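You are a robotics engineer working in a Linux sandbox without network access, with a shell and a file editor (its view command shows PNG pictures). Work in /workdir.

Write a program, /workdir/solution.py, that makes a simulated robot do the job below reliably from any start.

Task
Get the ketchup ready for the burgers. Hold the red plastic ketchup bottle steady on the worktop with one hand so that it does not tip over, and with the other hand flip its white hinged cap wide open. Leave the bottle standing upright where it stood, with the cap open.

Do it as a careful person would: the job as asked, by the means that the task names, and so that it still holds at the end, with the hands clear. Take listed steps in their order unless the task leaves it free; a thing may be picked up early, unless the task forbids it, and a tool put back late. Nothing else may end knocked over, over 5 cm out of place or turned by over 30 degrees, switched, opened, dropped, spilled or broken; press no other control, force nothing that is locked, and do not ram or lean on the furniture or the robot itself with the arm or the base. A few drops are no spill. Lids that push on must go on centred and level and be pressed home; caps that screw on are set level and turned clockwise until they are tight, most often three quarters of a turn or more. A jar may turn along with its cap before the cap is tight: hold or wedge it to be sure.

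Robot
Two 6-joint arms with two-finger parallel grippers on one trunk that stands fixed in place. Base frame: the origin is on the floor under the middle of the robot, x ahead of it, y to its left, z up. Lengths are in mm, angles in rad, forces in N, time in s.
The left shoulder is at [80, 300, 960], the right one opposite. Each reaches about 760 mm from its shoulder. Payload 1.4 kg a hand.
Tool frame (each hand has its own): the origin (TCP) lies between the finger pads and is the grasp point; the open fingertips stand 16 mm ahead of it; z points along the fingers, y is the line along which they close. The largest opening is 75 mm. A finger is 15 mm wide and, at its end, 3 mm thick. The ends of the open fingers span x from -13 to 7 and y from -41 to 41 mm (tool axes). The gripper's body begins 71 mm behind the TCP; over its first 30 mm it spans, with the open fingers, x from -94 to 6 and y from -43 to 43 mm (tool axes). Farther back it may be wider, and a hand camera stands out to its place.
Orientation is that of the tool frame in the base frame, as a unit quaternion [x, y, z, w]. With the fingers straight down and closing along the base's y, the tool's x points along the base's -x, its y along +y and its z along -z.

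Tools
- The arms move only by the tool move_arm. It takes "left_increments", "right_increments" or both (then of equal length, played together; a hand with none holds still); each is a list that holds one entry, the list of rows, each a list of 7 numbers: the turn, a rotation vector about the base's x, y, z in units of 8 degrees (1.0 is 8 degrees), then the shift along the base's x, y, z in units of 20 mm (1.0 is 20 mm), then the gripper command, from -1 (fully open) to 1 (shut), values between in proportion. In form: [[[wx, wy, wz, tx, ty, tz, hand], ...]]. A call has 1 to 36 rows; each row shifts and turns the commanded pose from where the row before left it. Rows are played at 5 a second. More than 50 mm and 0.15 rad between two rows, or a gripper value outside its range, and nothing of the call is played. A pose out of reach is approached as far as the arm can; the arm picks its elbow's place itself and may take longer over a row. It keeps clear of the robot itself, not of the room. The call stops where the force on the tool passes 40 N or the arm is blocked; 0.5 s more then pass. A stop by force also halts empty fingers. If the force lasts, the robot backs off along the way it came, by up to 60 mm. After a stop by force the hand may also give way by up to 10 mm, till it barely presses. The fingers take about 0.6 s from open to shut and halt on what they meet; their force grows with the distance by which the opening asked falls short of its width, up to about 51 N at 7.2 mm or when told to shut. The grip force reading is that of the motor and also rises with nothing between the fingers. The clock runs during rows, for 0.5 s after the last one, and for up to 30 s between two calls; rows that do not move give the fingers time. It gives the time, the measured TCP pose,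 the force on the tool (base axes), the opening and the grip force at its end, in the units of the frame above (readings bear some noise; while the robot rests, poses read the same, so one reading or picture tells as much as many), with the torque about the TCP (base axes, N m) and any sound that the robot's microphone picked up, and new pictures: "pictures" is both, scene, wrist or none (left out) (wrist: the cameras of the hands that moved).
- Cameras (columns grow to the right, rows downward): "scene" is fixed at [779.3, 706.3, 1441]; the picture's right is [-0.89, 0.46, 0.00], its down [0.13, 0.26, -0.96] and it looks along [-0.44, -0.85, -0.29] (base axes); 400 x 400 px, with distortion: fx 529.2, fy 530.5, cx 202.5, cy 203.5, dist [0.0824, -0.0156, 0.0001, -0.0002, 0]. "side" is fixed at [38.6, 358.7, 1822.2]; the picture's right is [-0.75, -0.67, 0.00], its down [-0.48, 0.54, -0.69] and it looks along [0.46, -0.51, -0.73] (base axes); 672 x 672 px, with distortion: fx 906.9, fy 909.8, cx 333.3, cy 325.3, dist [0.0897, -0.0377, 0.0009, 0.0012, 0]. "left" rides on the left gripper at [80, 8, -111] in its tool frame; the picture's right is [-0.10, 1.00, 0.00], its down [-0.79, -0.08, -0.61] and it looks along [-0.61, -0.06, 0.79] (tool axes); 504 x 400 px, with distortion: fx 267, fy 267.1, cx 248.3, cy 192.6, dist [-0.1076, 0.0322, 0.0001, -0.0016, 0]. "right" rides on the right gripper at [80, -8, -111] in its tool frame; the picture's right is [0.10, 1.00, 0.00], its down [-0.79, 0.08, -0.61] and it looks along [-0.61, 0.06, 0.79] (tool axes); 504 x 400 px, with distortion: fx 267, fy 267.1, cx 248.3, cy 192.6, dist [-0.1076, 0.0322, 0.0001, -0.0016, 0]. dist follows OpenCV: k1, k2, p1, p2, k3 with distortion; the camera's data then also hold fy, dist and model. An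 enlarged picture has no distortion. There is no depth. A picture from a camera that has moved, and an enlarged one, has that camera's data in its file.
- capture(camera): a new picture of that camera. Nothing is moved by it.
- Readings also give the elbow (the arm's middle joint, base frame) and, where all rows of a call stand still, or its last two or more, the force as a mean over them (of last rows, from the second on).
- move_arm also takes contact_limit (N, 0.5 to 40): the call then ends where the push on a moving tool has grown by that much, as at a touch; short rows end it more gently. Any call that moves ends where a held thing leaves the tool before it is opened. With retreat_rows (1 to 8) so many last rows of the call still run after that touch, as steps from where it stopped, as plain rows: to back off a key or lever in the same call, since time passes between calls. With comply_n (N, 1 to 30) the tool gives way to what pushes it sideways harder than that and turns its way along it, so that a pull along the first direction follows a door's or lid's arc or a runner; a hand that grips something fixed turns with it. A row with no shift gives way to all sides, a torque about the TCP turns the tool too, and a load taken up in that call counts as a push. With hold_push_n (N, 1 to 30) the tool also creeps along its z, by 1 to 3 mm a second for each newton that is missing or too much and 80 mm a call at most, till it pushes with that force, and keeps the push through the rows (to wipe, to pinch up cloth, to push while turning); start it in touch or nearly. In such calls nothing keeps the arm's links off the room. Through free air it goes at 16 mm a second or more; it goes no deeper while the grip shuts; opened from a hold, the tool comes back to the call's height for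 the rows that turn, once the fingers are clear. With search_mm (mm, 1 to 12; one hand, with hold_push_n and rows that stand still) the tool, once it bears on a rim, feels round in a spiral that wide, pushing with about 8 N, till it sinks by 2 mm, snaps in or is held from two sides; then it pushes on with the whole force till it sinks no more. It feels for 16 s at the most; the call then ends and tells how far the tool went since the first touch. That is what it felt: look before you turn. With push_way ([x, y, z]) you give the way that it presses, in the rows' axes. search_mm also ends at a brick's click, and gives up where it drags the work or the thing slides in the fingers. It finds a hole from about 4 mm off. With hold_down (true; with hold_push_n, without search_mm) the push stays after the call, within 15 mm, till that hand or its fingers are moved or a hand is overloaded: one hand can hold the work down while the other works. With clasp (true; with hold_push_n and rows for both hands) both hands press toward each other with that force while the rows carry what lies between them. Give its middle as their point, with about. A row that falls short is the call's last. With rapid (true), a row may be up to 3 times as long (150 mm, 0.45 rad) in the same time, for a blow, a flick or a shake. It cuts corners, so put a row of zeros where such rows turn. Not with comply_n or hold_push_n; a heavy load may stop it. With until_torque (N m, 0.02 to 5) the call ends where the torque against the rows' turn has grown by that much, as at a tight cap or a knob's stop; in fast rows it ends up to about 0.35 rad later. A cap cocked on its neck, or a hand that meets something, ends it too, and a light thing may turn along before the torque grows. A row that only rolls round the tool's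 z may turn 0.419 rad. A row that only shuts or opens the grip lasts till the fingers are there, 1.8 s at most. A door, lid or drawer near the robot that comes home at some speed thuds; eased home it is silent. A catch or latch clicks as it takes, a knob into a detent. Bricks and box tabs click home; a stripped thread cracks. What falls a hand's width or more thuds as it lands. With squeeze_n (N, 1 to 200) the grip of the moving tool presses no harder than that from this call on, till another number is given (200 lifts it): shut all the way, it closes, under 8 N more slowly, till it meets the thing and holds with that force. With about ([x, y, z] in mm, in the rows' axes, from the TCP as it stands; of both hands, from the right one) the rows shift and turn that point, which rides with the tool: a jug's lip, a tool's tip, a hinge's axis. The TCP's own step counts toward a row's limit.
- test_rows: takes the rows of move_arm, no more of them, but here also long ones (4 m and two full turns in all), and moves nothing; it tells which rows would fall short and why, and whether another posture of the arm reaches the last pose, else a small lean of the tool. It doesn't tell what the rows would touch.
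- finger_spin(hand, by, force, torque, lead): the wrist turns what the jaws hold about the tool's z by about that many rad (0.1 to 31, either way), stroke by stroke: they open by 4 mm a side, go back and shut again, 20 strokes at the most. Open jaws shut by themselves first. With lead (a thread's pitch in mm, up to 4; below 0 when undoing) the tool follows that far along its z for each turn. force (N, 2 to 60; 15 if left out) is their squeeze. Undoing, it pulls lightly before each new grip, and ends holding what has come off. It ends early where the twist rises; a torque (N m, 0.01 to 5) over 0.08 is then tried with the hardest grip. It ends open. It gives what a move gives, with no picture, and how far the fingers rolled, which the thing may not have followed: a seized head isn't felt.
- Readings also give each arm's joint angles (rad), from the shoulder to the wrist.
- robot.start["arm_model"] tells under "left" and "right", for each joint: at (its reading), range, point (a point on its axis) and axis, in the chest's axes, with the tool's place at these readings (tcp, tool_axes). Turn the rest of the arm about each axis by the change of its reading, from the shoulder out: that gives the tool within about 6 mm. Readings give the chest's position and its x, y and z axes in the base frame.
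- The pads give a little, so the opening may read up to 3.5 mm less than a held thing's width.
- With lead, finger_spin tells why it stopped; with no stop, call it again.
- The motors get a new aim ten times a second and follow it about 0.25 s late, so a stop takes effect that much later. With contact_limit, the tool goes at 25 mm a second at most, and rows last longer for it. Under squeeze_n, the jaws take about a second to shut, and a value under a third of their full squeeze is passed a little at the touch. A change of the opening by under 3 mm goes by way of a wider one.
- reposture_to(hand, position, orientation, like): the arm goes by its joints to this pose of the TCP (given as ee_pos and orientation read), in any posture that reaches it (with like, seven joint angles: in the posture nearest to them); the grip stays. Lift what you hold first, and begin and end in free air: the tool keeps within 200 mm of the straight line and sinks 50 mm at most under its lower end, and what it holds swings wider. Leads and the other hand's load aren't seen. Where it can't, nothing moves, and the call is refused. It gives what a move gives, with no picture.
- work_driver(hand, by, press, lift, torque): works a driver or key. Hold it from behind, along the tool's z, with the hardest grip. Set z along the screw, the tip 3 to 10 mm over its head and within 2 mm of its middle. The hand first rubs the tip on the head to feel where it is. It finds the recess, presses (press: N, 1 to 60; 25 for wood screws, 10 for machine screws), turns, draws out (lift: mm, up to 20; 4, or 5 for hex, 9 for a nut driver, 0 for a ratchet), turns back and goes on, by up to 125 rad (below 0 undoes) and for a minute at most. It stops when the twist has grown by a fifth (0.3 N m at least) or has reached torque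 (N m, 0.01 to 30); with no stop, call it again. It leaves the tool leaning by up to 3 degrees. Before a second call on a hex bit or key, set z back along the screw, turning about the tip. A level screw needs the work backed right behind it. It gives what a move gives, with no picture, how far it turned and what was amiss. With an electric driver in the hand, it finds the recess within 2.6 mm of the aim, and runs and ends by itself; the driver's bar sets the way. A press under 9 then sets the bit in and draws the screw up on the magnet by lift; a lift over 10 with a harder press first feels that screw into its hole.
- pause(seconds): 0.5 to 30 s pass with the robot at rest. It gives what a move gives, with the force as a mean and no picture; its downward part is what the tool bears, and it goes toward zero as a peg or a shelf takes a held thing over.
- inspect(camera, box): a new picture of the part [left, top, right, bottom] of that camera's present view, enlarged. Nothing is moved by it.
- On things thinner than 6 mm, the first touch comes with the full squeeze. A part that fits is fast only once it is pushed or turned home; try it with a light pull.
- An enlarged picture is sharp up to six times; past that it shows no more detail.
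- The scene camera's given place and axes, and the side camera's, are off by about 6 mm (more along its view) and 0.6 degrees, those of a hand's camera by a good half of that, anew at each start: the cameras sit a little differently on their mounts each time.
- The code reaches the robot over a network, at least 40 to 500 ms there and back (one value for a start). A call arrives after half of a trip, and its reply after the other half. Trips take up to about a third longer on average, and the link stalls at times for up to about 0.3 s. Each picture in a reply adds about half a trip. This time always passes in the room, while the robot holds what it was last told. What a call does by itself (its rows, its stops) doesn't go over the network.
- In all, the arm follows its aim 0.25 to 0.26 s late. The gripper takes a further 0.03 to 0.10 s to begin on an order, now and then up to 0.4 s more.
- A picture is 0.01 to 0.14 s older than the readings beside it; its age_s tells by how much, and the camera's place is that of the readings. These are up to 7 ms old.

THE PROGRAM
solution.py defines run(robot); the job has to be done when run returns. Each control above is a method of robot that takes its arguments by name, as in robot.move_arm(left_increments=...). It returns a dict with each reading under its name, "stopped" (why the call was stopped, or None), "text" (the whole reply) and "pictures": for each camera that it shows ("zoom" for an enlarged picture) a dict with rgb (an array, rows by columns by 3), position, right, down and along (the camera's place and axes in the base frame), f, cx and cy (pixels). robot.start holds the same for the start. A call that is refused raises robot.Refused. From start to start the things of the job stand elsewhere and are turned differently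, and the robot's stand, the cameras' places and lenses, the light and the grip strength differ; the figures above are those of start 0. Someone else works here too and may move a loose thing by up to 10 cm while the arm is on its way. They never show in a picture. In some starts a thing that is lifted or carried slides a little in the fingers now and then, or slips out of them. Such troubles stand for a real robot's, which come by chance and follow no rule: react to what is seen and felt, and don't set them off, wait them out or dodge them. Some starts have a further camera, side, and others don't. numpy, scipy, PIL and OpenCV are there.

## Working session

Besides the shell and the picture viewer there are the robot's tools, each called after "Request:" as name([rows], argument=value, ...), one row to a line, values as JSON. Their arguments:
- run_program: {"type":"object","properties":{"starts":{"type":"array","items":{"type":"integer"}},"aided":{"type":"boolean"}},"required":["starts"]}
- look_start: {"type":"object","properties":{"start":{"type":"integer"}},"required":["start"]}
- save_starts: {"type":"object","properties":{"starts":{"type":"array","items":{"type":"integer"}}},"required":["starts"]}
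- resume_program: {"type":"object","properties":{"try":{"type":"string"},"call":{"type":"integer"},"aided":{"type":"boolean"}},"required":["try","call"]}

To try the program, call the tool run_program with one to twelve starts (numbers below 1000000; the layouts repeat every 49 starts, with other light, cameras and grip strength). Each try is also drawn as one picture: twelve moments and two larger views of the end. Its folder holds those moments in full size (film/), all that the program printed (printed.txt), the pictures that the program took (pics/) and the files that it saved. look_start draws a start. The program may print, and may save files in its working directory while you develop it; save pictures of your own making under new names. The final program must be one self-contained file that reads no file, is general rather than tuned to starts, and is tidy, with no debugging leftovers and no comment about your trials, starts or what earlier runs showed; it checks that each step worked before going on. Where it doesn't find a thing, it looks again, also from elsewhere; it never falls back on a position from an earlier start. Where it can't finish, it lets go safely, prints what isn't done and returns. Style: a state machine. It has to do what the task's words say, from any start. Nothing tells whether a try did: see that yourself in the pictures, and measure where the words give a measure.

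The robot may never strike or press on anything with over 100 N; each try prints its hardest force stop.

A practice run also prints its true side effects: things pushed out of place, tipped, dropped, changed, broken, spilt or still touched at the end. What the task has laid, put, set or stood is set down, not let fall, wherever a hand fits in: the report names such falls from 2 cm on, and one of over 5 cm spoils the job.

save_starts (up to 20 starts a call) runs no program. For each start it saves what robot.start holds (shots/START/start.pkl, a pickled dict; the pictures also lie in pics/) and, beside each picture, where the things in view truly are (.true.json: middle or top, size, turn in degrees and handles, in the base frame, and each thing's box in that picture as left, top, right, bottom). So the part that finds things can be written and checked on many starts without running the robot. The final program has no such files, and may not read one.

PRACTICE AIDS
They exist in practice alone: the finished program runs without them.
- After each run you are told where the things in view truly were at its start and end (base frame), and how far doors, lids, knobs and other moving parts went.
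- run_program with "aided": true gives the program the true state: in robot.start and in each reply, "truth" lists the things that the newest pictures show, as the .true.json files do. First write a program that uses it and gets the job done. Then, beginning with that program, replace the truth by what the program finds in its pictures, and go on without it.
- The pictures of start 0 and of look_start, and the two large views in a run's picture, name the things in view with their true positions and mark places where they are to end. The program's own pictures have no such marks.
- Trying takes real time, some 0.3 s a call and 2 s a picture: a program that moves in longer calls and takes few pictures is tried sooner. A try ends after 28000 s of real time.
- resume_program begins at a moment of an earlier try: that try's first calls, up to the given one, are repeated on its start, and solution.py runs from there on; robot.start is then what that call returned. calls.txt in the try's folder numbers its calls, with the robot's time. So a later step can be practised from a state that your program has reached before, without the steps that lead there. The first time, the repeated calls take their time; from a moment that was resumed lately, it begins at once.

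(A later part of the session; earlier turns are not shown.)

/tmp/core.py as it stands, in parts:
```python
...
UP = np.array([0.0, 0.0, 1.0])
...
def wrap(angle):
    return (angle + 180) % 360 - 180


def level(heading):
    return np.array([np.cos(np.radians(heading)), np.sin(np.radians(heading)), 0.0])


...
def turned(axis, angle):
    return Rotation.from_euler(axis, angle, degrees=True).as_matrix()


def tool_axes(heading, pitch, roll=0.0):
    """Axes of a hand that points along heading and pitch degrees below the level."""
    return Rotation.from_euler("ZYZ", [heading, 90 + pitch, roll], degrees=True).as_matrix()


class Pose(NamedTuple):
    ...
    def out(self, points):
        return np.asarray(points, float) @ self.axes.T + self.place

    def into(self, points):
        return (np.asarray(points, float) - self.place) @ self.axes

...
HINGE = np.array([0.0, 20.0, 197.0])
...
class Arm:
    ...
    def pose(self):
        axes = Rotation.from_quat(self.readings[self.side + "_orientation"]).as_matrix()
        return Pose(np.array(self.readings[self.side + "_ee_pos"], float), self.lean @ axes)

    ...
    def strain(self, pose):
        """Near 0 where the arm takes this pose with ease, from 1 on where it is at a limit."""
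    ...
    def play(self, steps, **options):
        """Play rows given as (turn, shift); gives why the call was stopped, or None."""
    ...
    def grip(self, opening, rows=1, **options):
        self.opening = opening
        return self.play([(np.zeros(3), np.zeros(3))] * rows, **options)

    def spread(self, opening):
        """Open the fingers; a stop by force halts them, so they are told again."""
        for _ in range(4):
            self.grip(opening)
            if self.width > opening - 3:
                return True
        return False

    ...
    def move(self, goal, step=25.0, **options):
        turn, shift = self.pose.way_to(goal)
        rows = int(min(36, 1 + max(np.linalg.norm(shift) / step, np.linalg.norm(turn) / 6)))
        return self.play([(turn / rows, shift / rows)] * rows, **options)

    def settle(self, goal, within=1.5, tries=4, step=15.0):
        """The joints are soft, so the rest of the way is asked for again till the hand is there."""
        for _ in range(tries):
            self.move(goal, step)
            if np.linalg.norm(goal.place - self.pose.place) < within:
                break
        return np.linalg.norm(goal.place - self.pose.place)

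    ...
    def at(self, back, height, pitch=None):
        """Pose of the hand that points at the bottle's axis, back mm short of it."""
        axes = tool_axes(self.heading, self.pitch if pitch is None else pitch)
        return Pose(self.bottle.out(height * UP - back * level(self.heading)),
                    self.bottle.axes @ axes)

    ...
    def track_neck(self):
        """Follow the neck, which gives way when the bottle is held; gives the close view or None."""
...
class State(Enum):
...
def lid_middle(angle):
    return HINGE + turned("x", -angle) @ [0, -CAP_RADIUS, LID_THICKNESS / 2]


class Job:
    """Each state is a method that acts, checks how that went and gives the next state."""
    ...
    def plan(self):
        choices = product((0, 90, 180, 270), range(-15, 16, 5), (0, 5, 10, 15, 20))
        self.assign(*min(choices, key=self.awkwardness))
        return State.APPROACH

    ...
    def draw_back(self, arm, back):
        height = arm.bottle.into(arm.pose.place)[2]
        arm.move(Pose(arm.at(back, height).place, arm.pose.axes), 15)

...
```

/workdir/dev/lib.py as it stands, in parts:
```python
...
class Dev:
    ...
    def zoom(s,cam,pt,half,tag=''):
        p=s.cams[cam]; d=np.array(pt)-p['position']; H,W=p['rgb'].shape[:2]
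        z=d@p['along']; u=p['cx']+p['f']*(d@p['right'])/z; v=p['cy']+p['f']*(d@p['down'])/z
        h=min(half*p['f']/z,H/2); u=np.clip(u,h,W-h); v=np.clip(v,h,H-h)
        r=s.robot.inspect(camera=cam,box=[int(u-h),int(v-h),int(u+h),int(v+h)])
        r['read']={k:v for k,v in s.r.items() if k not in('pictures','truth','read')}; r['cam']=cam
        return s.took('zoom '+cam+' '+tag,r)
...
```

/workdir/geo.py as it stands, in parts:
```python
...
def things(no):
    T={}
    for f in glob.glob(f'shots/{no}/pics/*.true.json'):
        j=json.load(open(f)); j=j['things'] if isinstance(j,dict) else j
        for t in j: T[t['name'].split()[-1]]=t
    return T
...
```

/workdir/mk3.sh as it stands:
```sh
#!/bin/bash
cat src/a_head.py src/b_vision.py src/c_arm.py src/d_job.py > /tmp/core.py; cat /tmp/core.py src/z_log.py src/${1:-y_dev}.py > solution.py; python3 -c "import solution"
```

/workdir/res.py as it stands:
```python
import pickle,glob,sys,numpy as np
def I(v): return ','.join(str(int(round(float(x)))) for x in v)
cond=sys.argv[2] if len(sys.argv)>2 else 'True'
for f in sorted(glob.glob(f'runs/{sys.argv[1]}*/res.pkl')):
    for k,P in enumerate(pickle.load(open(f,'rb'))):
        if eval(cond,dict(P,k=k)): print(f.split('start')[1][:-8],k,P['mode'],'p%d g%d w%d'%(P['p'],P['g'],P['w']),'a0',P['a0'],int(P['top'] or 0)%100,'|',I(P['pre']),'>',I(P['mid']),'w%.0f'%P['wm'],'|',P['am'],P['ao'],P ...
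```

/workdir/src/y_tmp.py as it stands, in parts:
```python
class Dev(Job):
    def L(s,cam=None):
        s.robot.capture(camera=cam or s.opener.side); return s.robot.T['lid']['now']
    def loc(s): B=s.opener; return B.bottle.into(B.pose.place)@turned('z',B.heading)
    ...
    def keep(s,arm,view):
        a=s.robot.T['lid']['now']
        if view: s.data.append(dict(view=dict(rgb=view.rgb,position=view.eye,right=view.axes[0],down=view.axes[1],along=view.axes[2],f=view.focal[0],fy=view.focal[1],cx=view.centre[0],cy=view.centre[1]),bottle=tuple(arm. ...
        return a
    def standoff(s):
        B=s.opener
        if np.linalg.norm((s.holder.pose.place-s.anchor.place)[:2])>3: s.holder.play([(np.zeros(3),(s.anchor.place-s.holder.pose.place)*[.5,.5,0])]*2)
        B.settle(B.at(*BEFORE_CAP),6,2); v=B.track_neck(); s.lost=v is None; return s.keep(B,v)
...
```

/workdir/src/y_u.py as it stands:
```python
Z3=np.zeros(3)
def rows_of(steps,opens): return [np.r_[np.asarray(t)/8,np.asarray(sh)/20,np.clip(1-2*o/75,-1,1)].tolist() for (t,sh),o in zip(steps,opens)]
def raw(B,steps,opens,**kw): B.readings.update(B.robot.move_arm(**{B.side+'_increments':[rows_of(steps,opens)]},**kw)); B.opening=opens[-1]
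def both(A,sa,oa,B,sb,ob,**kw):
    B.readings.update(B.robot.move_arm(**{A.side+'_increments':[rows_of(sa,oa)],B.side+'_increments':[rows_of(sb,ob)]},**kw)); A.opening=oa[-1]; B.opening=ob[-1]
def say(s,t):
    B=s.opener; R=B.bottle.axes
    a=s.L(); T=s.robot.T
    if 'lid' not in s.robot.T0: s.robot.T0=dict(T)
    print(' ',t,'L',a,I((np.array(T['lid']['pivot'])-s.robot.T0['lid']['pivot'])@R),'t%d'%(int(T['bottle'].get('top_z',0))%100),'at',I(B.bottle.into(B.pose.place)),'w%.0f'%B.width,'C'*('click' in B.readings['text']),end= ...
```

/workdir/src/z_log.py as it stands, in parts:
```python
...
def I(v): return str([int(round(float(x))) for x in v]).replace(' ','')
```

Request:
run_program(starts=[0,9,11,19,25,30,38,44], aided=true)

```text
start 0: the program ran to its end; ended at 148 s after 111 calls; force stops 1, the hardest at 40 N; side effects: ketchup is still touched; picture: runs/042_start0/film.png
truly, at the start (base frame, mm): tomato ketchup bottle middle [514.0, 23.0, 1008.0], turned 153.0 degrees; tomato ketchup bottle flip lid middle [514.0, 23.0, 1110.0], turned to -0.0 degrees (shut 0.0, open 150.0); kitchen roll middle [478.0, -517.0, 1025.0], turned -60.0 degrees; bun top middle [731.0, 182.0, 931.0]
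truly, at the end (base frame, mm): tomato ketchup bottle middle [516.0, 27.0, 1010.0]; tomato ketchup bottle flip lid middle [514.0, 29.0, 1117.0], turned to 18.8 degrees (shut 0.0, open 150.0); bun top middle [731.0, 69.0, 931.0]; serving platter middle [732.0, 125.0, 920.0], turned -90.0 degrees; bun top middle [731.0, 182.0, 931.0]
truly, parts that move: tomato ketchup bottle flip lid turns from 0 (shut) to 150 (open) degrees: -0 at the start, -0 to 26.7 on the way, 18.8 at the end
 F! [-0.0, -0.0, -0.0, 0.4, 18.8]

start 9: the program ran to its end; ended at 168 s after 149 calls; force stops 0; side effects: ketchup is still touched; picture: runs/042_start9/film.png
truly, at the start (base frame, mm): tomato ketchup bottle middle [490.0, -22.0, 1008.0], turned 37.0 degrees; tomato ketchup bottle flip lid middle [490.0, -22.0, 1110.0], turned to -0.0 degrees (shut 0.0, open 150.0); kitchen roll middle [528.0, -367.0, 1025.0], turned -60.0 degrees; dish brush middle [500.0, -575.0, 930.0], turned -78.0 degrees
truly, at the end (base frame, mm): tomato ketchup bottle middle [499.0, -34.0, 1009.0]; tomato ketchup bottle flip lid middle [495.0, -33.0, 1125.0], turned to 56.6 degrees (shut 0.0, open 150.0); kitchen roll middle [528.0, -367.0, 1025.0], turned -60.0 degrees; bun top middle [781.0, 219.0, 931.0]; serving platter middle [782.0, 275.0, 920.0], turned -90.0 degrees
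truly, parts that move: tomato ketchup bottle flip lid turns from 0 (shut) to 150 (open) degrees: -0 at the start, -0 to 56.6 on the way, 56.6 at the end
[-0.0, -0.0, -0.0, -0.0, 0.8, 56.6]

start 11: the program ran to its end; ended at 143 s after 146 calls; force stops 2, the hardest at 40 N; side effects: ketchup tipped; ketchup is still touched; picture: runs/042_start11/film.png
truly, at the start (base frame, mm): tomato ketchup bottle middle [489.0, 70.0, 1008.0], turned 47.0 degrees; tomato ketchup bottle flip lid middle [489.0, 70.0, 1110.0], turned to -0.0 degrees (shut 0.0, open 150.0); kitchen roll middle [528.0, -367.0, 1025.0], turned -60.0 degrees; dish brush middle [500.0, -575.0, 930.0], turned -78.0 degrees
truly, at the end (base frame, mm): tomato ketchup bottle middle [502.0, 78.0, 1008.0]; tomato ketchup bottle flip lid middle [436.0, 63.0, 1096.0], turned to 150.0 degrees (shut 0.0, open 150.0); bun top middle [781.0, 219.0, 931.0]; serving platter middle [782.0, 275.0, 920.0], turned -90.0 degrees; bun top middle [781.0, 332.0, 931.0]; kitchen roll middle [528.0, -367.0, 1025.0], turned -60.0 degrees
truly, parts that move: tomato ketchup bottle flip lid turns from 0 (shut) to 150 (open) degrees: -0 at the start, -0 to 150 on the way, 150 at the end
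 F!  F! [0.0, 0.4, 0.4, 0.6, 0.8, 4.8, 150.0]

start 19: the program ran to its end; ended at 163 s after 127 calls; force stops 0; side effects: ketchup is still touched; picture: runs/042_start19/film.png
truly, at the start (base frame, mm): tomato ketchup bottle middle [473.0, 43.0, 1008.0], turned 154.0 degrees; tomato ketchup bottle flip lid middle [473.0, 43.0, 1110.0], turned to -0.0 degrees (shut 0.0, open 150.0); kitchen roll middle [528.0, -417.0, 1025.0], turned -60.0 degrees
truly, at the end (base frame, mm): tomato ketchup bottle middle [479.0, 59.0, 1008.0]; tomato ketchup bottle flip lid middle [474.0, 47.0, 1125.0], turned to 65.7 degrees (shut 0.0, open 150.0); bun top middle [781.0, 169.0, 931.0]; serving platter middle [782.0, 225.0, 920.0], turned -90.0 degrees; bun top middle [781.0, 282.0, 931.0]; kitchen roll middle [528.0, -417.0, 1025.0], turned -60.0 degrees
truly, parts that move: tomato ketchup bottle flip lid turns from 0 (shut) to 150 (open) degrees: -0 at the start, -0 to 65.7 on the way, 65.7 at the end
[0.1, -0.0, -0.0, -0.0, 0.9, 65.7]

start 25: the program ran to its end; ended at 200 s after 142 calls; force stops 1, the hardest at 40 N; side effects: ketchup is still touched; picture: runs/042_start25/film.png
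truly, at the start (base frame, mm): tomato ketchup bottle middle [526.0, 9.0, 1008.0], turned 49.0 degrees; tomato ketchup bottle flip lid middle [526.0, 9.0, 1110.0], turned to -0.0 degrees (shut 0.0, open 150.0); kitchen roll middle [578.0, -417.0, 1025.0], turned -60.0 degrees; dish brush middle [550.0, -625.0, 930.0], turned -78.0 degrees; bun top middle [831.0, 282.0, 931.0]; serving platter middle [832.0, 225.0, 920.0], turned -90.0 degrees
truly, at the end (base frame, mm): tomato ketchup bottle middle [529.0, 6.0, 1009.0]; tomato ketchup bottle flip lid middle [535.0, 0.0, 1110.0], turned to 0.7 degrees (shut 0.0, open 150.0); bun top middle [831.0, 169.0, 931.0]; serving platter middle [832.0, 225.0, 920.0], turned -90.0 degrees; kitchen roll middle [578.0, -417.0, 1025.0], turned -60.0 degrees; bun top middle [831.0, 282.0, 931.0]
truly, parts that move: tomato ketchup bottle flip lid turns from 0 (shut) to 150 (open) degrees: -0 at the start, -0 to 0.8 on the way, 0.7 at the end
 F! [-0.0, -0.0, 0.7, 0.6, 0.7, 0.7, 0.7]

start 30: the program ran to its end; ended at 105 s after 108 calls; force stops 0; side effects: ketchup is still touched; picture: runs/042_start30/film.png
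truly, at the start (base frame, mm): tomato ketchup bottle middle [519.0, 96.0, 1008.0], turned 44.0 degrees; tomato ketchup bottle flip lid middle [519.0, 96.0, 1110.0], turned to -0.0 degrees (shut 0.0, open 150.0); kitchen roll middle [478.0, -417.0, 1025.0], turned -60.0 degrees; dish brush middle [450.0, -625.0, 930.0], turned -78.0 degrees; bun top middle [731.0, 282.0, 931.0]; serving platter middle [732.0, 225.0, 920.0], turned -90.0 degrees; tongs middle [668.0, 566.0, 925.0], turned 92.0 degrees; bun top middle [731.0, 169.0, 931.0]
truly, at the end (base frame, mm): tomato ketchup bottle middle [521.0, 99.0, 1008.0]; tomato ketchup bottle flip lid middle [508.0, 112.0, 1125.0], turned to 67.0 degrees (shut 0.0, open 150.0); bun top middle [731.0, 169.0, 931.0]; serving platter middle [732.0, 225.0, 920.0], turned -90.0 degrees; bun top middle [731.0, 282.0, 931.0]
truly, parts that move: tomato ketchup bottle flip lid turns from 0 (shut) to 150 (open) degrees: -0 at the start, -0 to 67 on the way, 67 at the end
[0.5, 0.0, 0.1, 0.8, 67.0]

start 38: the program ran to its end; ended at 143 s after 106 calls; force stops 1, the hardest at 40 N; side effects: ketchup is still touched; picture: runs/042_start38/film.png
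truly, at the start (base frame, mm): tomato ketchup bottle middle [505.0, -4.0, 1008.0], turned 141.0 degrees; tomato ketchup bottle flip lid middle [505.0, -4.0, 1110.0], turned to -0.0 degrees (shut 0.0, open 150.0); kitchen roll middle [378.0, -417.0, 1025.0], turned -60.0 degrees; bun top middle [631.0, 282.0, 931.0]; serving platter middle [632.0, 225.0, 920.0], turned -90.0 degrees; bun top middle [631.0, 169.0, 931.0]; dish brush middle [350.0, -625.0, 930.0], turned -78.0 degrees; tongs middle [568.0, 566.0, 925.0], turned 92.0 degrees; sponge middle [500.0, -680.0, 926.0]
truly, at the end (base frame, mm): tomato ketchup bottle middle [508.0, -5.0, 1010.0]; tomato ketchup bottle flip lid middle [509.0, -7.0, 1118.0], turned to 22.8 degrees (shut 0.0, open 150.0); bun top middle [631.0, 169.0, 931.0]; serving platter middle [632.0, 225.0, 920.0], turned -90.0 degrees; bun top middle [631.0, 282.0, 931.0]; mayonnaise tub middle [778.0, -197.0, 946.0], turned -90.0 degrees; kitchen roll middle [378.0, -417.0, 1025.0], turned -60.0 degrees; pale chopping board middle [791.0, -268.0, 911.0], turned -89.0 degrees; chopping board middle [795.0, -271.0, 920.0], turned -88.0 degrees
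truly, parts that move: tomato ketchup bottle flip lid turns from 0 (shut) to 150 (open) degrees: -0 at the start, -0 to 22.8 on the way, 22.8 at the end
 F! [-0.0, 0.1, 0.1, 0.1, 22.8]

start 44: the program ran to its end; ended at 90 s after 93 calls; force stops 0; side effects: ketchup is still touched; picture: runs/042_start44/film.png
truly, at the start (base frame, mm): tomato ketchup bottle middle [504.0, -130.0, 1008.0], turned 76.0 degrees; tomato ketchup bottle flip lid middle [504.0, -130.0, 1110.0], turned to -0.0 degrees (shut 0.0, open 150.0); kitchen roll middle [528.0, -467.0, 1025.0], turned -60.0 degrees
truly, at the end (base frame, mm): tomato ketchup bottle middle [515.0, -136.0, 1008.0]; tomato ketchup bottle flip lid middle [508.0, -138.0, 1122.0], turned to 45.4 degrees (shut 0.0, open 150.0); kitchen roll middle [528.0, -467.0, 1025.0], turned -60.0 degrees; bun top middle [781.0, 119.0, 931.0]; serving platter middle [782.0, 175.0, 920.0], turned -90.0 degrees; bun top middle [781.0, 232.0, 931.0]; mayonnaise tub middle [928.0, -247.0, 946.0], turned -90.0 degrees
truly, parts that move: tomato ketchup bottle flip lid turns from 0 (shut) to 150 (open) degrees: -0 at the start, -0 to 45.4 on the way, 45.4 at the end
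[0.1, -0.0, 0.7, 45.4]
```

```bash
cd /workdir; python3 res.py 042
```

```text
0 0 lift p20 g14 w22 a0 0 22 | 19,1,184 > 13,0,200 w40 | -0.0 -0.0 -0.0   piv 0,-12,0
0 1 lift p20 g20 w22 a0 -0.0 23 | 19,0,184 > 15,-2,221 w24 | -0.0 -0.0 -0.0   piv 0,-23,1
0 2 lift p20 g28 w22 a0 -0.0 18 | 15,0,183 > 9,-1,225 w21 | -0.0 -0.0 -0.0   piv 2,-19,1
0 3 lift p20 g38 w22 a0 -0.0 23 | 18,0,185 > 17,-3,222 w22 | 0.0 0.1 0.4   piv 2,-10,0
0 4 lift p20 g200 w22 a0 0.4 23 | 15,0,186 > 25,0,223 w22 | 15.9 18.6 18.8 S  piv 0,-7,0
11 0 lift p20 g14 w22 a0 0 25 | 17,0,186 > 23,4,209 w26 | -0.0 0.1 0.0   piv 2,-10,0
11 1 lift p20 g20 w22 a0 0.0 14 | 16,0,187 > 9,0,194 w40 | -0.0 0.2 0.4   piv 0,-6,-1
11 2 plain p20 g0 w22 a0 0.4 10 | 8,3,165 > 5,1,165 w32 | 0.4 0.4 0.4   piv 4,-20,0
11 3 plain p20 g0 w22 a0 0.4 8 | 8,0,171 > 24,-1,208 w20 | 0.6 0.6 0.6   piv 5,-15,0
11 4 plain p20 g0 w22 a0 0.6 8 | 6,-1,160 > 2,-2,160 w29 | 0.8 0.8 0.8   piv 8,-15,0
11 5 plain p20 g0 w22 a0 0.8 8 | 6,0,169 > 17,3,208 w22 | 2.2 2.4 4.8 S  piv 8,-12,0
11 6 plain p20 g0 w22 a0 4.8 8 | 5,0,172 > -21,-10,175 w22 | 150.0 150.0 150.0 S  piv -43,-8,-21
19 0 lift p20 g14 w22 a0 0 23 | 20,-1,185 > 20,0,227 w26 | 0.2 0.0 0.1   piv 0,-7,0
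19 1 lift p20 g20 w22 a0 0.1 22 | 15,-1,183 > 15,-2,222 w27 | -0.0 -0.0 -0.0   piv -1,-9,0
19 2 lift p20 g28 w22 a0 -0.0 20 | 20,1,189 > 24,0,212 w22 | -0.0 -0.0 -0.0   piv 1,-14,0
19 3 lift p20 g38 w22 a0 -0.0 23 | 18,0,187 > 23,-1,209 w22 | -0.0 -0.0 -0.0   piv 1,-12,0
19 4 lift p20 g200 w22 a0 -0.0 23 | 18,0,187 > 25,-3,220 w22 | 0.9 0.9 0.9   piv -1,-4,-1
19 5 plain p20 g0 w22 a0 0.9 7 | 6,1,163 > 7,4,162 w26 | 65.7 65.7 65.7   piv -2,-19,-2
25 0 lift p20 g14 w22 a0 0 19 | 20,-1,186 > 26,3,208 w26 | 0.0 -0.0 -0.0   piv 1,-10,0
25 1 lift p20 g20 w22 a0 -0.0 25 | 15,0,185 > 23,2,213 w26 | -0.0 -0.0 -0.0   piv 2,-10,0
25 2 lift p20 g28 w22 a0 -0.0 24 | 14,0,183 > 10,-4,193 w24 | 0.6 0.6 0.7   piv 2,-8,0
25 3 plain p20 g0 w22 a0 0.7 7 | 9,-2,168 > 4,-3,167 w26 | 0.8 0.6 0.6   piv 3,-14,0
25 4 plain p20 g0 w22 a0 0.6 7 | 6,-2,168 > 4,-2,167 w32 | 0.5 0.7 0.7   piv 2,-14,0
25 5 plain p20 g0 w22 a0 0.7 7 | 8,0,168 > 13,10,182 w36 | 0.7 0.8 0.7 S C piv 5,-9,0
25 6 plain p20 g0 w22 a0 0.7 8 | 6,-4,163 > 13,-5,165 w30 | 0.8 0.7 0.7   piv 1,-13,0
30 0 lift p20 g14 w22 a0 0 25 | 20,0,185 > 22,2,223 w26 | -0.0 -0.0 0.5   piv 2,-5,-1
30 1 lift p20 g20 w22 a0 0.5 19 | 16,0,187 > 16,3,223 w27 | 0.1 0.1 0.0   piv 2,-4,-1
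30 2 lift p20 g28 w22 a0 0.0 22 | 16,0,183 > 21,4,228 w22 | 0.2 0.1 0.1   piv 2,-2,-1
30 3 lift p20 g38 w22 a0 0.1 21 | 20,1,185 > 29,2,208 w22 | 0.8 0.8 0.8   piv 2,-4,-1
30 4 plain p20 g0 w22 a0 0.8 7 | 10,-1,161 > 12,-3,163 w25 | 67.0 67.0 67.0   piv 4,3,-2
38 0 lift p20 g14 w22 a0 0 30 | 16,0,185 > 16,-2,229 w27 | -0.0 -0.0 -0.0   piv -3,-17,0
38 1 lift p20 g20 w22 a0 -0.0 16 | 20,-1,184 > 16,1,210 w43 | -0.0 -0.0 0.1   piv -5,-7,0
38 2 lift p20 g28 w22 a0 0.1 25 | 14,-2,185 > 15,-3,219 w25 | 0.1 0.2 0.1   piv -5,-5,-1
38 3 lift p20 g38 w22 a0 0.1 21 | 15,0,182 > 22,0,212 w22 | 0.0 -0.0 0.1   piv -5,-6,0
38 4 lift p20 g200 w22 a0 0.1 20 | 16,1,187 > 22,-1,215 w22 | 8.7 22.6 22.8 S  piv -5,-3,0
44 0 lift p20 g14 w22 a0 0 24 | 19,1,187 > 10,-2,193 w40 | -0.0 0.1 0.1   piv -1,-3,-1
44 1 lift p20 g20 w22 a0 0.1 15 | 18,0,186 > 21,-2,214 w26 | -0.0 -0.0 -0.0   piv -1,-20,0
44 2 lift p20 g28 w22 a0 -0.0 20 | 16,0,186 > 21,1,232 w22 | 0.7 0.7 0.7   piv -8,-9,-1
44 3 plain p20 g0 w22 a0 0.7 7 | 6,4,162 > 9,4,165 w25 | 44.6 45.4 45.4   piv -15,-11,-2
9 0 lift p20 g14 w22 a0 0 25 | 17,0,188 > 22,1,210 w25 | -0.0 -0.0 -0.0   piv -1,-9,0
9 1 lift p20 g20 w22 a0 -0.0 23 | 20,1,187 > 24,1,211 w24 | -0.0 -0.0 -0.0   piv -1,-9,0
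9 2 lift p20 g28 w22 a0 -0.0 24 | 19,0,184 > 24,2,209 w24 | -0.0 -0.0 -0.0   piv 1,-18,1
9 3 lift p20 g38 w22 a0 -0.0 23 | 14,1,184 > 22,-1,211 w22 | -0.0 -0.0 -0.0   piv 1,-13,0
9 4 lift p20 g200 w22 a0 -0.0 22 | 20,0,188 > 33,1,222 w22 | 0.8 0.8 0.8   piv 4,-7,-1
9 5 plain p20 g0 w22 a0 0.8 7 | 11,-1,160 > 10,-4,162 w24 | 56.5 56.5 56.6   piv 0,-23,0
```

```bash
cd /workdir; python3 - <<'E'
import cv2,glob,numpy as np
rows=[]
for s in (48,11,4,30,14,0):
    f=sorted(glob.glob(f'runs/041_start{s}/pics/*zoom.png'))[-1]; im=cv2.imread(f); h,w=im.shape[:2]
    im=im[h//6:h*5//6,w//2-h//3:w//2+h//3]; rows.append(cv2.resize((255*(im/255)**.7).astype(np.uint8),(260,260))[::-1,::-1])
cv2.imwrite('pics/a.png',np.hstack(rows))
E
ls runs/041_start48/film
```

```text
00_0s.png
01_7s.png
02_7s.png
03_14s.png
04_20s.png
05_26s.png
06_26s.png
07_31s.png
08_37s.png
09_43s.png
10_49s.png
11_49s.png
```

View /workdir/pics/a.png

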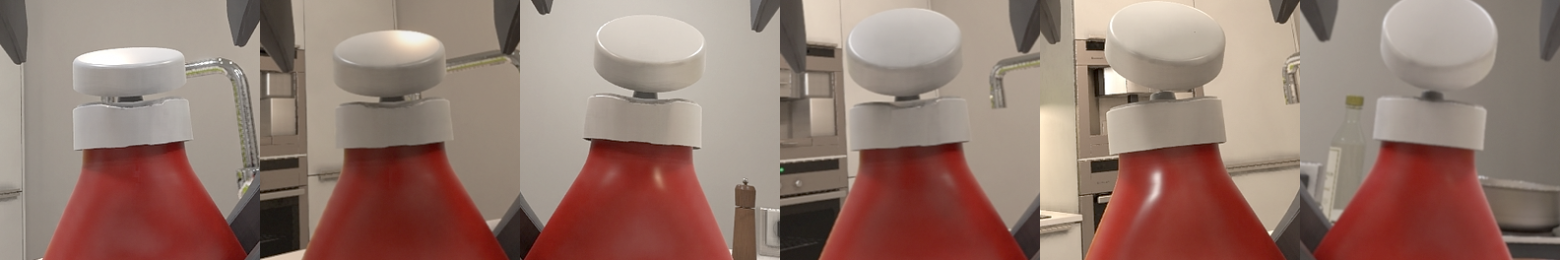

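```bash
cd /workdir; cat > src/y_r7.py <<'E'
def hold(s):
    B=s.opener; B.opening=56; s.front=level(B.heading)[1]>0; s.spot=(4,176) if s.front else (-17,184)
    B.settle(B.at(45,s.spot[1]+2),3,2); B.track_neck(); B.settle(B.at(*s.spot),2,3); s.robot.T0=dict(s.robot.T)
    s.anchor=s.holder.pose; return Job.hold(s)
def pinch(s,k):
    B=s.opener
    if k: B.settle(B.at(45,s.spot[1]+2),3,2); B.track_neck(); B.settle(B.at(*s.spot),2,3)
    print(' H',I(s.loc()),end='')
    B.opening=22; B.play([(Z3,Z3)]+[(Z3,20*UP)]*3,squeeze_n=200); say(s,''); B.opening=56
    B.play([(Z3,20*UP)]); B.spread(56); s.draw_back(B,62); a=s.standoff(); print(' ->',a); return a
def on_lid(s,angle,pitch):
    axes=s.opener.at(0,0,pitch).axes
    return Pose(s.opener.bottle.out(lid_middle(angle))+axes@[2,0,0],axes)
def crank(s,a):
    B=s.opener; way=np.sign(level(B.heading)[1])
    pitches=[p for p in range(-10,31,5) if B.strain(s.on_lid(70,p))<0.8 or -10<=p<=B.pitch]
    p0,p1=(min(pitches),max(pitches))[::int(way)]
    B.settle(s.on_lid(a,p0),2,4); say(s,'at'); B.grip(28,squeeze_n=12); say(s,'grip')
    held=B.pose.into(B.bottle.out(lid_middle(a))); a0=a
    for k in range(8):
        if B.width<33: break
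        to=min(a+45,175); axes=B.at(0,0,np.interp(to,[a0,150],[p0,p1])).axes
        B.move(Pose(B.bottle.out(lid_middle(to))-axes@held,axes),6)
        q=B.bottle.into(B.pose.out(held))-HINGE; a=np.degrees(np.arctan2(q[1],q[2]))+90-11.3
        print(' %d/%d r%d'%(a,s.L(),np.hypot(q[1],q[2])),end='')
        if s.robot.T['lid']['now']>149: break
    B.spread(56); s.draw_back(B,75); a=s.standoff(); print(' ->',a); return a
def examine(s):
    B=s.opener
    for k in range(4):
        a=pinch(s,k)
        if a>5: break
    else: return State.END
    for k in range(3):
        if a>140: break
        a=crank(s,a)
    return State.RELEASE
Dev.hold=hold; Dev.examine=examine; Dev.on_lid=on_lid
def verify(s):
    A=s.holder; A.settle(A.at(100,205),5,2); s.keep(A,A.track_neck()); return State.END
Dev.verify=verify
E
cat src/y_rand.py src/y_u.py src/y_r7.py > src/y_tmp.py; ./mk3.sh y_tmp
```

```text
(no output)
```

Request:
run_program(starts=[48,11,4,30,22,28,2,7,15,27], aided=true)

```text
start 48: the program ran to its end; ended at 93 s after 89 calls; force stops 1, the hardest at 40 N; side effects: ketchup is still touched; picture: runs/043_start48/film.png
truly, at the start (base frame, mm): tomato ketchup bottle middle [486.0, 15.0, 1008.0], turned 31.0 degrees; tomato ketchup bottle flip lid middle [486.0, 15.0, 1110.0], turned to -0.0 degrees (shut 0.0, open 150.0); kitchen roll middle [378.0, -417.0, 1025.0], turned -60.0 degrees; tongs middle [568.0, 566.0, 925.0], turned 92.0 degrees; dish brush middle [350.0, -625.0, 930.0], turned -78.0 degrees; tap lever middle [604.0, -595.0, 965.0], turned to -0.0 degrees (shut 0.0, open 50.0); sponge middle [500.0, -680.0, 926.0]; bun top middle [631.0, 282.0, 931.0]
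truly, at the end (base frame, mm): tomato ketchup bottle middle [486.0, 12.0, 1009.0]; tomato ketchup bottle flip lid middle [488.0, 9.0, 1110.0], turned to 0.8 degrees (shut 0.0, open 150.0); bun top middle [631.0, 169.0, 931.0]; serving platter middle [632.0, 225.0, 920.0], turned -90.0 degrees; bun top middle [631.0, 282.0, 931.0]; mayonnaise tub middle [778.0, -197.0, 946.0], turned -90.0 degrees; kitchen roll middle [378.0, -417.0, 1025.0], turned -60.0 degrees; pale chopping board middle [791.0, -268.0, 911.0], turned -89.0 degrees; chopping board middle [795.0, -271.0, 920.0], turned -88.0 degrees
truly, parts that move: tomato ketchup bottle flip lid turns from 0 (shut) to 150 (open) degrees: -0 at the start, -0 to 0.8 on the way, 0.8 at the end; tap lever turns from 0 (shut) to 50 (open) degrees: -0 at the start, -0 to -0 on the way, -0 at the end
 H [18,1,186]   L -0.0 [4,-9,0] t24 at [-1,-22,228] w22 ; -> -0.0
 H [18,0,184] F!    L 0.8 [1,-5,-1] t7 at [0,-26,207] w22 ; -> 0.8
 H [17,0,186]   L 0.8 [1,-8,0] t8 at [0,-24,210] w22 ; -> 0.7
 H [17,1,182]   L 0.8 [1,-9,0] t7 at [-2,-23,203] w22 ; -> 0.8

start 11: the program ran to its end; ended at 126 s after 125 calls; force stops 1, the hardest at 40 N; side effects: none; picture: runs/043_start11/film.png
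truly, at the start (base frame, mm): tomato ketchup bottle middle [489.0, 70.0, 1008.0], turned 47.0 degrees; tomato ketchup bottle flip lid middle [489.0, 70.0, 1110.0], turned to -0.0 degrees (shut 0.0, open 150.0); kitchen roll middle [528.0, -367.0, 1025.0], turned -60.0 degrees; dish brush middle [500.0, -575.0, 930.0], turned -78.0 degrees
truly, at the end (base frame, mm): tomato ketchup bottle middle [489.0, 68.0, 1010.0]; tomato ketchup bottle flip lid middle [476.0, 80.0, 1127.0], turned to 80.2 degrees (shut 0.0, open 150.0); kitchen roll middle [528.0, -367.0, 1025.0], turned -60.0 degrees; bun top middle [781.0, 219.0, 931.0]; serving platter middle [782.0, 275.0, 920.0], turned -90.0 degrees
truly, parts that move: tomato ketchup bottle flip lid turns from 0 (shut) to 150 (open) degrees: -0 at the start, -0 to 80.2 on the way, 80.2 at the end
 H [20,1,187]   L 0.8 [-1,-5,-1] t7 at [-1,-32,223] w22 ; -> 0.8
 H [19,0,187]   L 0.8 [0,-6,-1] t7 at [2,-24,210] w22 ; -> 0.8
 H [18,0,184] F!    L 17.5 [-1,-5,0] t9 at [0,-26,222] w21 ; -> 31.6
  at L 31.8 [0,-4,0] t10 at [0,5,209] w55 ;  grip L 30.5 [0,-4,0] t10 at [2,-1,218] w39 ; 68/18 r17 -> 20.3
  at L 20.4 [0,-4,0] t10 at [0,4,208] w56 ;  grip L 8.0 [-1,-4,0] t9 at [1,-3,220] w28 ; -> 50.5
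  at L 50.5 [0,-3,-2] t7 at [0,11,213] w56 ;  grip L 49.6 [0,-3,-2] t7 at [1,11,214] w39 ; 90/62 r16 133/75 r20 154/79 r23 173/80 r20 -> 80.2

start 4: the program ran to its end; ended at 104 s after 85 calls; force stops 0; side effects: ketchup is still touched; picture: runs/043_start4/film.png
truly, at the start (base frame, mm): tomato ketchup bottle middle [484.0, 46.0, 1008.0], turned 179.0 degrees; tomato ketchup bottle flip lid middle [484.0, 46.0, 1110.0], turned to -0.0 degrees (shut 0.0, open 150.0); kitchen roll middle [528.0, -417.0, 1025.0], turned -60.0 degrees; dish brush middle [500.0, -625.0, 930.0], turned -78.0 degrees
truly, at the end (base frame, mm): tomato ketchup bottle middle [485.0, 47.0, 1009.0]; tomato ketchup bottle flip lid middle [485.0, 47.0, 1110.0], turned to 0.8 degrees (shut 0.0, open 150.0); bun top middle [781.0, 169.0, 931.0]; serving platter middle [782.0, 225.0, 920.0], turned -90.0 degrees; kitchen roll middle [528.0, -417.0, 1025.0], turned -60.0 degrees
truly, parts that move: tomato ketchup bottle flip lid turns from 0 (shut) to 150 (open) degrees: -0 at the start, -0 to 0.9 on the way, 0.8 at the end
 H [18,-1,184]   L -0.0 [-2,-7,0] t19 at [-2,-18,239] w22 ; -> 0.1
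 H [17,-1,183]   L 0.8 [-3,-1,-1] t7 at [0,-23,219] w22 C; -> 0.8
 H [17,0,186]   L 0.9 [-3,-2,-1] t7 at [4,-24,207] w22 ; -> 0.8
 H [17,1,185]   L 0.8 [-1,0,-1] t7 at [-3,-20,212] w22 ; -> 0.8

start 30: the program ran to its end; ended at 94 s after 95 calls; force stops 1, the hardest at 40 N; side effects: none; picture: runs/043_start30/film.png
truly, at the start (base frame, mm): tomato ketchup bottle middle [519.0, 96.0, 1008.0], turned 44.0 degrees; tomato ketchup bottle flip lid middle [519.0, 96.0, 1110.0], turned to -0.0 degrees (shut 0.0, open 150.0); kitchen roll middle [478.0, -417.0, 1025.0], turned -60.0 degrees; dish brush middle [450.0, -625.0, 930.0], turned -78.0 degrees; bun top middle [731.0, 282.0, 931.0]; serving platter middle [732.0, 225.0, 920.0], turned -90.0 degrees; tongs middle [668.0, 566.0, 925.0], turned 92.0 degrees; bun top middle [731.0, 169.0, 931.0]
truly, at the end (base frame, mm): tomato ketchup bottle middle [520.0, 96.0, 1010.0]; tomato ketchup bottle flip lid middle [493.0, 126.0, 1113.0], turned to 150.0 degrees (shut 0.0, open 150.0); bun top middle [731.0, 169.0, 931.0]; serving platter middle [732.0, 225.0, 920.0], turned -90.0 degrees; bun top middle [731.0, 282.0, 931.0]
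truly, parts that move: tomato ketchup bottle flip lid turns from 0 (shut) to 150 (open) degrees: -0 at the start, -0 to 150 on the way, 150 at the end
 H [19,0,185]   L -0.0 [1,-6,0] t25 at [3,-25,208] w22 ; -> 0.1
 H [19,1,184] F!    L 3.6 [1,-5,-1] t8 at [1,-29,210] w22 ; -> 82.9
  at L 82.9 [0,-1,-2] t6 at [0,22,217] w56 ;  grip L 82.9 [1,-4,-1] t7 at [2,21,217] w38 ; 139/105 r15 163/111 r22 -> 111.5
  at L 111.5 [1,-4,-1] t7 at [1,32,214] w57 ;  grip L 111.7 [1,-3,-2] t6 at [1,32,214] w38 ; 146/150 r19 -> 150.0

start 22: the program ran to its end; ended at 96 s after 102 calls; force stops 0; side effects: none; picture: runs/043_start22/film.png
truly, at the start (base frame, mm): tomato ketchup bottle middle [487.0, -82.0, 1008.0], turned 38.0 degrees; tomato ketchup bottle flip lid middle [487.0, -82.0, 1110.0], turned to -0.0 degrees (shut 0.0, open 150.0); kitchen roll middle [478.0, -417.0, 1025.0], turned -60.0 degrees; bun top middle [731.0, 282.0, 931.0]; serving platter middle [732.0, 225.0, 920.0], turned -90.0 degrees; tongs middle [668.0, 566.0, 925.0], turned 92.0 degrees; bun top middle [731.0, 169.0, 931.0]
truly, at the end (base frame, mm): tomato ketchup bottle middle [488.0, -85.0, 1010.0]; tomato ketchup bottle flip lid middle [479.0, -72.0, 1127.0], turned to 76.2 degrees (shut 0.0, open 150.0); kitchen roll middle [478.0, -417.0, 1025.0], turned -60.0 degrees; bun top middle [731.0, 169.0, 931.0]; serving platter middle [732.0, 225.0, 920.0], turned -90.0 degrees
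truly, parts that move: tomato ketchup bottle flip lid turns from 0 (shut) to 150 (open) degrees: -0 at the start, -0 to 101.6 on the way, 76.2 at the end
 H [17,0,183]   L 51.9 [0,-1,-2] t7 at [-3,-17,243] w22 C; -> 52.0
  at L 52.0 [-1,-1,-2] t6 at [0,12,215] w56 ;  grip L 46.3 [-1,0,-2] t6 at [-3,12,215] w39 ; 87/57 r16 132/65 r20 160/47 r23 -> 47.2
  at L 47.2 [0,1,-2] t7 at [0,9,214] w56 ;  grip L 47.2 [0,1,-2] t7 at [0,10,214] w39 ; 81/59 r16 129/66 r20 152/61 r22 -> 60.9
  at L 60.9 [-1,2,-2] t7 at [0,14,213] w56 ;  grip L 60.0 [-1,2,-2] t7 at [0,14,214] w38 ; 99/82 r16 143/98 r21 152/101 r24 176/76 r20 -> 76.1

start 28: the program ran to its end; ended at 99 s after 82 calls; force stops 1, the hardest at 40 N; side effects: none; picture: runs/043_start28/film.png
truly, at the start (base frame, mm): tomato ketchup bottle middle [497.0, -63.0, 1008.0], turned 114.0 degrees; tomato ketchup bottle flip lid middle [497.0, -63.0, 1110.0], turned to -0.0 degrees (shut 0.0, open 150.0); kitchen roll middle [478.0, -417.0, 1025.0], turned -60.0 degrees; dish brush middle [450.0, -625.0, 930.0], turned -78.0 degrees; bun top middle [731.0, 282.0, 931.0]; serving platter middle [732.0, 225.0, 920.0], turned -90.0 degrees; bun top middle [731.0, 169.0, 931.0]
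truly, at the end (base frame, mm): tomato ketchup bottle middle [498.0, -63.0, 1009.0]; tomato ketchup bottle flip lid middle [494.0, -65.0, 1117.0], turned to 20.5 degrees (shut 0.0, open 150.0); kitchen roll middle [478.0, -417.0, 1025.0], turned -60.0 degrees; bun top middle [731.0, 169.0, 931.0]; serving platter middle [732.0, 225.0, 920.0], turned -90.0 degrees; bun top middle [731.0, 282.0, 931.0]
truly, parts that move: tomato ketchup bottle flip lid turns from 0 (shut) to 150 (open) degrees: -0 at the start, -0 to 37 on the way, 20.5 at the end
 H [18,-1,185] F!    L 14.1 [0,0,-1] t10 at [0,-30,215] w22 ; -> 36.1
  at L 36.2 [-6,1,-1] t11 at [1,7,210] w56 ;  grip L 14.8 [-7,3,-1] t11 at [-2,-4,227] w28 ; -> 23.7
  at L 23.8 [-8,4,-1] t12 at [-1,4,208] w56 ;  grip L 11.3 [-8,5,-2] t11 at [-2,-2,221] w30 ; -> 37.0
  at L 37.0 [-8,5,-1] t12 at [0,7,211] w56 ;  grip L 18.4 [-7,6,-1] t12 at [-2,-2,226] w28 ; -> 20.2

start 2: the program ran to its end; ended at 141 s after 124 calls; force stops 1, the hardest at 40 N; side effects: none; picture: runs/043_start2/film.png
truly, at the start (base frame, mm): tomato ketchup bottle middle [491.0, 28.0, 1008.0], turned -16.0 degrees; tomato ketchup bottle flip lid middle [491.0, 28.0, 1110.0], turned to -0.0 degrees (shut 0.0, open 150.0); kitchen roll middle [478.0, -417.0, 1025.0], turned -60.0 degrees; dish brush middle [450.0, -625.0, 930.0], turned -78.0 degrees; bun top middle [731.0, 282.0, 931.0]; serving platter middle [732.0, 225.0, 920.0], turned -90.0 degrees; tongs middle [668.0, 566.0, 925.0], turned 92.0 degrees; bun top middle [731.0, 169.0, 931.0]
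truly, at the end (base frame, mm): tomato ketchup bottle middle [492.0, 29.0, 1010.0]; tomato ketchup bottle flip lid middle [501.0, 67.0, 1113.0], turned to 150.0 degrees (shut 0.0, open 150.0); kitchen roll middle [478.0, -417.0, 1025.0], turned -60.0 degrees; bun top middle [731.0, 169.0, 931.0]; serving platter middle [732.0, 225.0, 920.0], turned -90.0 degrees; bun top middle [731.0, 282.0, 931.0]
truly, parts that move: tomato ketchup bottle flip lid turns from 0 (shut) to 150 (open) degrees: -0 at the start, -0 to 150 on the way, 150 at the end
 H [-3,-2,177] F!    L 14.0 [-6,20,0] t10 at [-4,5,190] w37 ; -> 50.5
  at L 50.5 [-7,22,-1] t7 at [0,11,212] w56 ;  grip L 50.6 [-8,22,-1] t7 at [2,11,213] w38 ; 91/61 r15 130/70 r24 154/74 r21 162/79 r20 171/82 r21 179/83 r21 183/84 r21 184/86 r21 -> 83.9
  at L 83.9 [-8,21,-1] t7 at [0,23,213] w57 ;  grip L 84.3 [-8,21,-1] t7 at [3,21,212] w38 ; 126/106 r17 157/112 r21 165/114 r20 174/115 r22 194/119 r23 195/121 r23 186/122 r20 178/122 r20 -> 122.1
  at L 122.1 [-4,28,-2] t5 at [0,34,216] w56 ;  grip L 143.9 [-5,28,-2] t6 at [1,34,215] w37 ; 206/150 r30 -> 150.0

start 7: the program ran to its end; ended at 100 s after 89 calls; force stops 0; side effects: none; picture: runs/043_start7/film.png
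truly, at the start (base frame, mm): tomato ketchup bottle middle [455.0, -66.0, 1008.0], turned -116.0 degrees; tomato ketchup bottle flip lid middle [455.0, -66.0, 1110.0], turned to -0.0 degrees (shut 0.0, open 150.0); kitchen roll middle [478.0, -417.0, 1025.0], turned -60.0 degrees; dish brush middle [450.0, -625.0, 930.0], turned -78.0 degrees; bun top middle [731.0, 282.0, 931.0]; serving platter middle [732.0, 225.0, 920.0], turned -90.0 degrees; tongs middle [668.0, 566.0, 925.0], turned 92.0 degrees; bun top middle [731.0, 169.0, 931.0]
truly, at the end (base frame, mm): tomato ketchup bottle middle [443.0, -76.0, 1010.0]; tomato ketchup bottle flip lid middle [474.0, -101.0, 1113.0], turned to 150.0 degrees (shut 0.0, open 150.0); kitchen roll middle [478.0, -417.0, 1025.0], turned -60.0 degrees; bun top middle [731.0, 169.0, 931.0]
truly, parts that move: tomato ketchup bottle flip lid turns from 0 (shut) to 150 (open) degrees: -0 at the start, -0 to 150 on the way, 150 at the end
 H [-4,0,174]   L 0.8 [3,-6,-1] t7 at [0,5,220] w22 ; -> 0.8
 H [-8,0,166]   L 81.9 [5,24,4] t17 at [-1,-4,182] w24 ; -> 81.9
  at L 121.0 [-3,8,-2] t10 at [0,22,216] w56 ;  grip L 123.0 [-3,8,-2] t10 at [-1,22,216] w30 ; -> 124.9
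  at L 147.3 [-2,6,-2] t10 at [-1,35,211] w56 ;  grip L 150.0 [-2,5,-2] t10 at [-1,35,212] w28 ; -> 150.0

start 15: the program ran to its end; ended at 96 s after 86 calls; force stops 0; side effects: none; picture: runs/043_start15/film.png
truly, at the start (base frame, mm): tomato ketchup bottle middle [483.0, 98.0, 1008.0], turned -148.0 degrees; tomato ketchup bottle flip lid middle [483.0, 98.0, 1110.0], turned to -0.0 degrees (shut 0.0, open 150.0); kitchen roll middle [478.0, -467.0, 1025.0], turned -60.0 degrees; tongs middle [668.0, 516.0, 925.0], turned 92.0 degrees; bun top middle [731.0, 232.0, 931.0]; serving platter middle [732.0, 175.0, 920.0], turned -90.0 degrees
truly, at the end (base frame, mm): tomato ketchup bottle middle [481.0, 92.0, 1008.0]; tomato ketchup bottle flip lid middle [481.0, 93.0, 1109.0], turned to 0.4 degrees (shut 0.0, open 150.0); bun top middle [731.0, 232.0, 931.0]; bun top middle [731.0, 119.0, 931.0]; serving platter middle [732.0, 175.0, 920.0], turned -90.0 degrees; tongs middle [668.0, 516.0, 925.0], turned 92.0 degrees
truly, parts that move: tomato ketchup bottle flip lid turns from 0 (shut) to 150 (open) degrees: -0 at the start, -0 to 59.3 on the way, 0.4 at the end
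 H [-5,3,169]   L 59.2 [3,3,21] t29 at [-2,0,200] w24 ; -> 59.3
  at L 59.3 [-6,-3,3] t9 at [0,14,215] w55 ;  grip L 0.6 [-5,-2,1] t5 at [-5,14,218] w30 ; -> 0.5
  at L 0.5 [-4,-4,1] t5 at [-2,0,197] w56 ;  grip L 0.3 [-5,-4,1] t5 at [-3,-1,214] w28 ; -> 0.5
  at L 0.2 [-5,-5,1] t5 at [-1,1,199] w56 ;  grip L -0.0 [-5,-5,1] t5 at [-3,0,214] w28 ; -> 0.5

start 27: the program ran to its end; ended at 119 s after 134 calls; force stops 0; side effects: none; picture: runs/043_start27/film.png
truly, at the start (base frame, mm): tomato ketchup bottle middle [494.0, -28.0, 1008.0], turned -10.0 degrees; tomato ketchup bottle flip lid middle [494.0, -28.0, 1110.0], turned to -0.0 degrees (shut 0.0, open 150.0); kitchen roll middle [478.0, -417.0, 1025.0], turned -60.0 degrees; bun top middle [731.0, 282.0, 931.0]; serving platter middle [732.0, 225.0, 920.0], turned -90.0 degrees; tongs middle [668.0, 566.0, 925.0], turned 92.0 degrees; bun top middle [731.0, 169.0, 931.0]
truly, at the end (base frame, mm): tomato ketchup bottle middle [489.0, -31.0, 1009.0]; tomato ketchup bottle flip lid middle [490.0, -28.0, 1118.0], turned to 26.9 degrees (shut 0.0, open 150.0); kitchen roll middle [478.0, -417.0, 1025.0], turned -60.0 degrees; bun top middle [731.0, 169.0, 931.0]
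truly, parts that move: tomato ketchup bottle flip lid turns from 0 (shut) to 150 (open) degrees: -0 at the start, -0 to 58 on the way, 26.9 at the end
 H [-4,-1,177]   L 0.2 [-1,-1,-1] t21 at [2,0,236] w22 ; -> 0.2
 H [-4,-1,177]   L 0.1 [3,3,-1] t16 at [-4,2,224] w22 ; -> 0.1
 H [-3,0,176]   L 15.8 [-1,-1,-1] t10 at [3,-2,233] w22 ; -> 16.0
  at L 16.1 [-2,1,-1] t11 at [-1,2,205] w56 ;  grip L 6.9 [-1,1,-1] t9 at [-2,3,215] w38 ; 33/0 r24 -> 0.8
  at L 41.9 [-2,3,-1] t11 at [1,0,196] w56 ;  grip L 41.9 [-1,2,-1] t11 at [2,0,193] w34 ; -17/47 r12 -> 47.6
  at L 47.6 [5,4,-2] t8 at [1,10,214] w56 ;  grip L 34.9 [5,5,-3] t8 at [2,10,214] w39 ; 87/46 r15 122/56 r23 149/58 r24 167/56 r23 184/51 r22 183/50 r21 178/42 r20 176/25 r18 -> 10.8
```

```bash
cd /workdir; cat > t_lay2.py <<'E'
from geo import *
class R: pass
for no in range(49):
    T=things(no); b=Pose(np.r_[T['bottle']['centre'][:2],910.],turned('z',T['bottle']['yaw']))
    r=R(); r.start={}; j=Job(r)
    for a in j.arms: a.bottle=b
    j.plan()
    if level(j.opener.heading)[1]>0: continue
    rng=[]
    for a in j.arms:
        for pl in (((20,115,(0,)),),((10,185,(0,10,20)),(10,235,(0,10,20)))):
            ok=[h for h in range(-130,131,2) if all(min(a.strain(Pose(b.place+z*UP-k*level(h),tool_axes(h,p))) for p in ps)<.92 for k,z,ps in pl)]
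            rng.append((min(ok),max(ok)))
    phi=int(wrap(b.yaw-90)); hold=j.holder.side[0]
    if hold=='l': D0=180-(rng[3][1]-phi); tau=rng[0][0]-(phi-90); D1=D0+tau
    else: D0=180-(phi-rng[1][0]); tau=rng[2][1]-(phi+90); D1=D0-tau
    print(no,b.place[:2].astype(int),'phi',phi,hold,'L',rng[0],rng[1],'R',rng[2],rng[3],'Delta',D0,'turn',tau,'->',D1)
E
python3 t_lay2.py
```

```text
0 [514  23] phi 63 l L (-90, 28) (-92, 28) R (-24, 96) (-26, 96) Delta 147 turn -63 -> 84
1 [ 579 -108] phi -91 r L (-96, 20) (-80, 4) R (-40, 80) (-40, 80) Delta 191 turn 81 -> 110
4 [484  46] phi 89 l L (-88, 26) (-94, 32) R (-20, 98) (-22, 100) Delta 169 turn -87 -> 82
6 [516 191] phi 54 l L (-70, 42) (-78, 52) R (-8, 102) (10, 86) Delta 148 turn -34 -> 114
8 [527 145] phi 30 l L (-76, 38) (-82, 46) R (-18, 106) (-4, 92) Delta 118 turn -16 -> 102
9 [490 -22] phi -53 r L (-96, 22) (-96, 24) R (-26, 90) (-30, 96) Delta 137 turn 53 -> 84
11 [489  70] phi -43 r L (-86, 28) (-92, 36) R (-20, 100) (-20, 102) Delta 131 turn 53 -> 78
13 [586 -27] phi -76 r L (-94, 30) (-88, 24) R (-34, 88) (-34, 90) Delta 168 turn 74 -> 94
14 [465 -37] phi -12 r L (-98, 18) (-100, 22) R (-24, 90) (-32, 98) Delta 92 turn 12 -> 80
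16 [498  55] phi -4 r L (-86, 28) (-92, 34) R (-20, 98) (-22, 100) Delta 92 turn 12 -> 80
19 [473  43] phi 64 l L (-88, 24) (-96, 32) R (-20, 98) (-20, 100) Delta 144 turn -62 -> 82
22 [487 -82] phi -52 r L (-102, 18) (-104, 20) R (-30, 84) (-38, 92) Delta 128 turn 46 -> 82
25 [526   9] phi -41 r L (-92, 28) (-92, 28) R (-26, 94) (-28, 94) Delta 129 turn 45 -> 84
28 [497 -63] phi 24 l L (-100, 20) (-100, 22) R (-28, 86) (-34, 92) Delta 112 turn -34 -> 78
29 [ 472 -105] phi 69 l L (-104, 16) (-106, 16) R (-30, 80) (-38, 90) Delta 159 turn -83 -> 76
30 [519  96] phi -46 r L (-82, 34) (-86, 38) R (-20, 102) (-20, 102) Delta 140 turn 58 -> 82
32 [573  62] phi -5 r L (-84, 36) (-86, 36) R (-26, 98) (-18, 88) Delta 99 turn 13 -> 86
37 [514  63] phi -11 r L (-86, 30) (-90, 34) R (-22, 100) (-22, 100) Delta 101 turn 21 -> 80
38 [505  -4] phi 51 l L (-94, 24) (-94, 26) R (-26, 92) (-26, 94) Delta 137 turn -55 -> 82
44 [ 504 -130] phi -14 l L (-106, 18) (-100, 12) R (-36, 78) (-44, 86) Delta 80 turn -2 -> 78
45 [533 -59] phi 20 l L (-98, 24) (-100, 24) R (-32, 86) (-34, 88) Delta 112 turn -28 -> 84
48 [486  15] phi -59 r L (-92, 24) (-96, 28) R (-22, 96) (-24, 96) Delta 143 turn 65 -> 78
```

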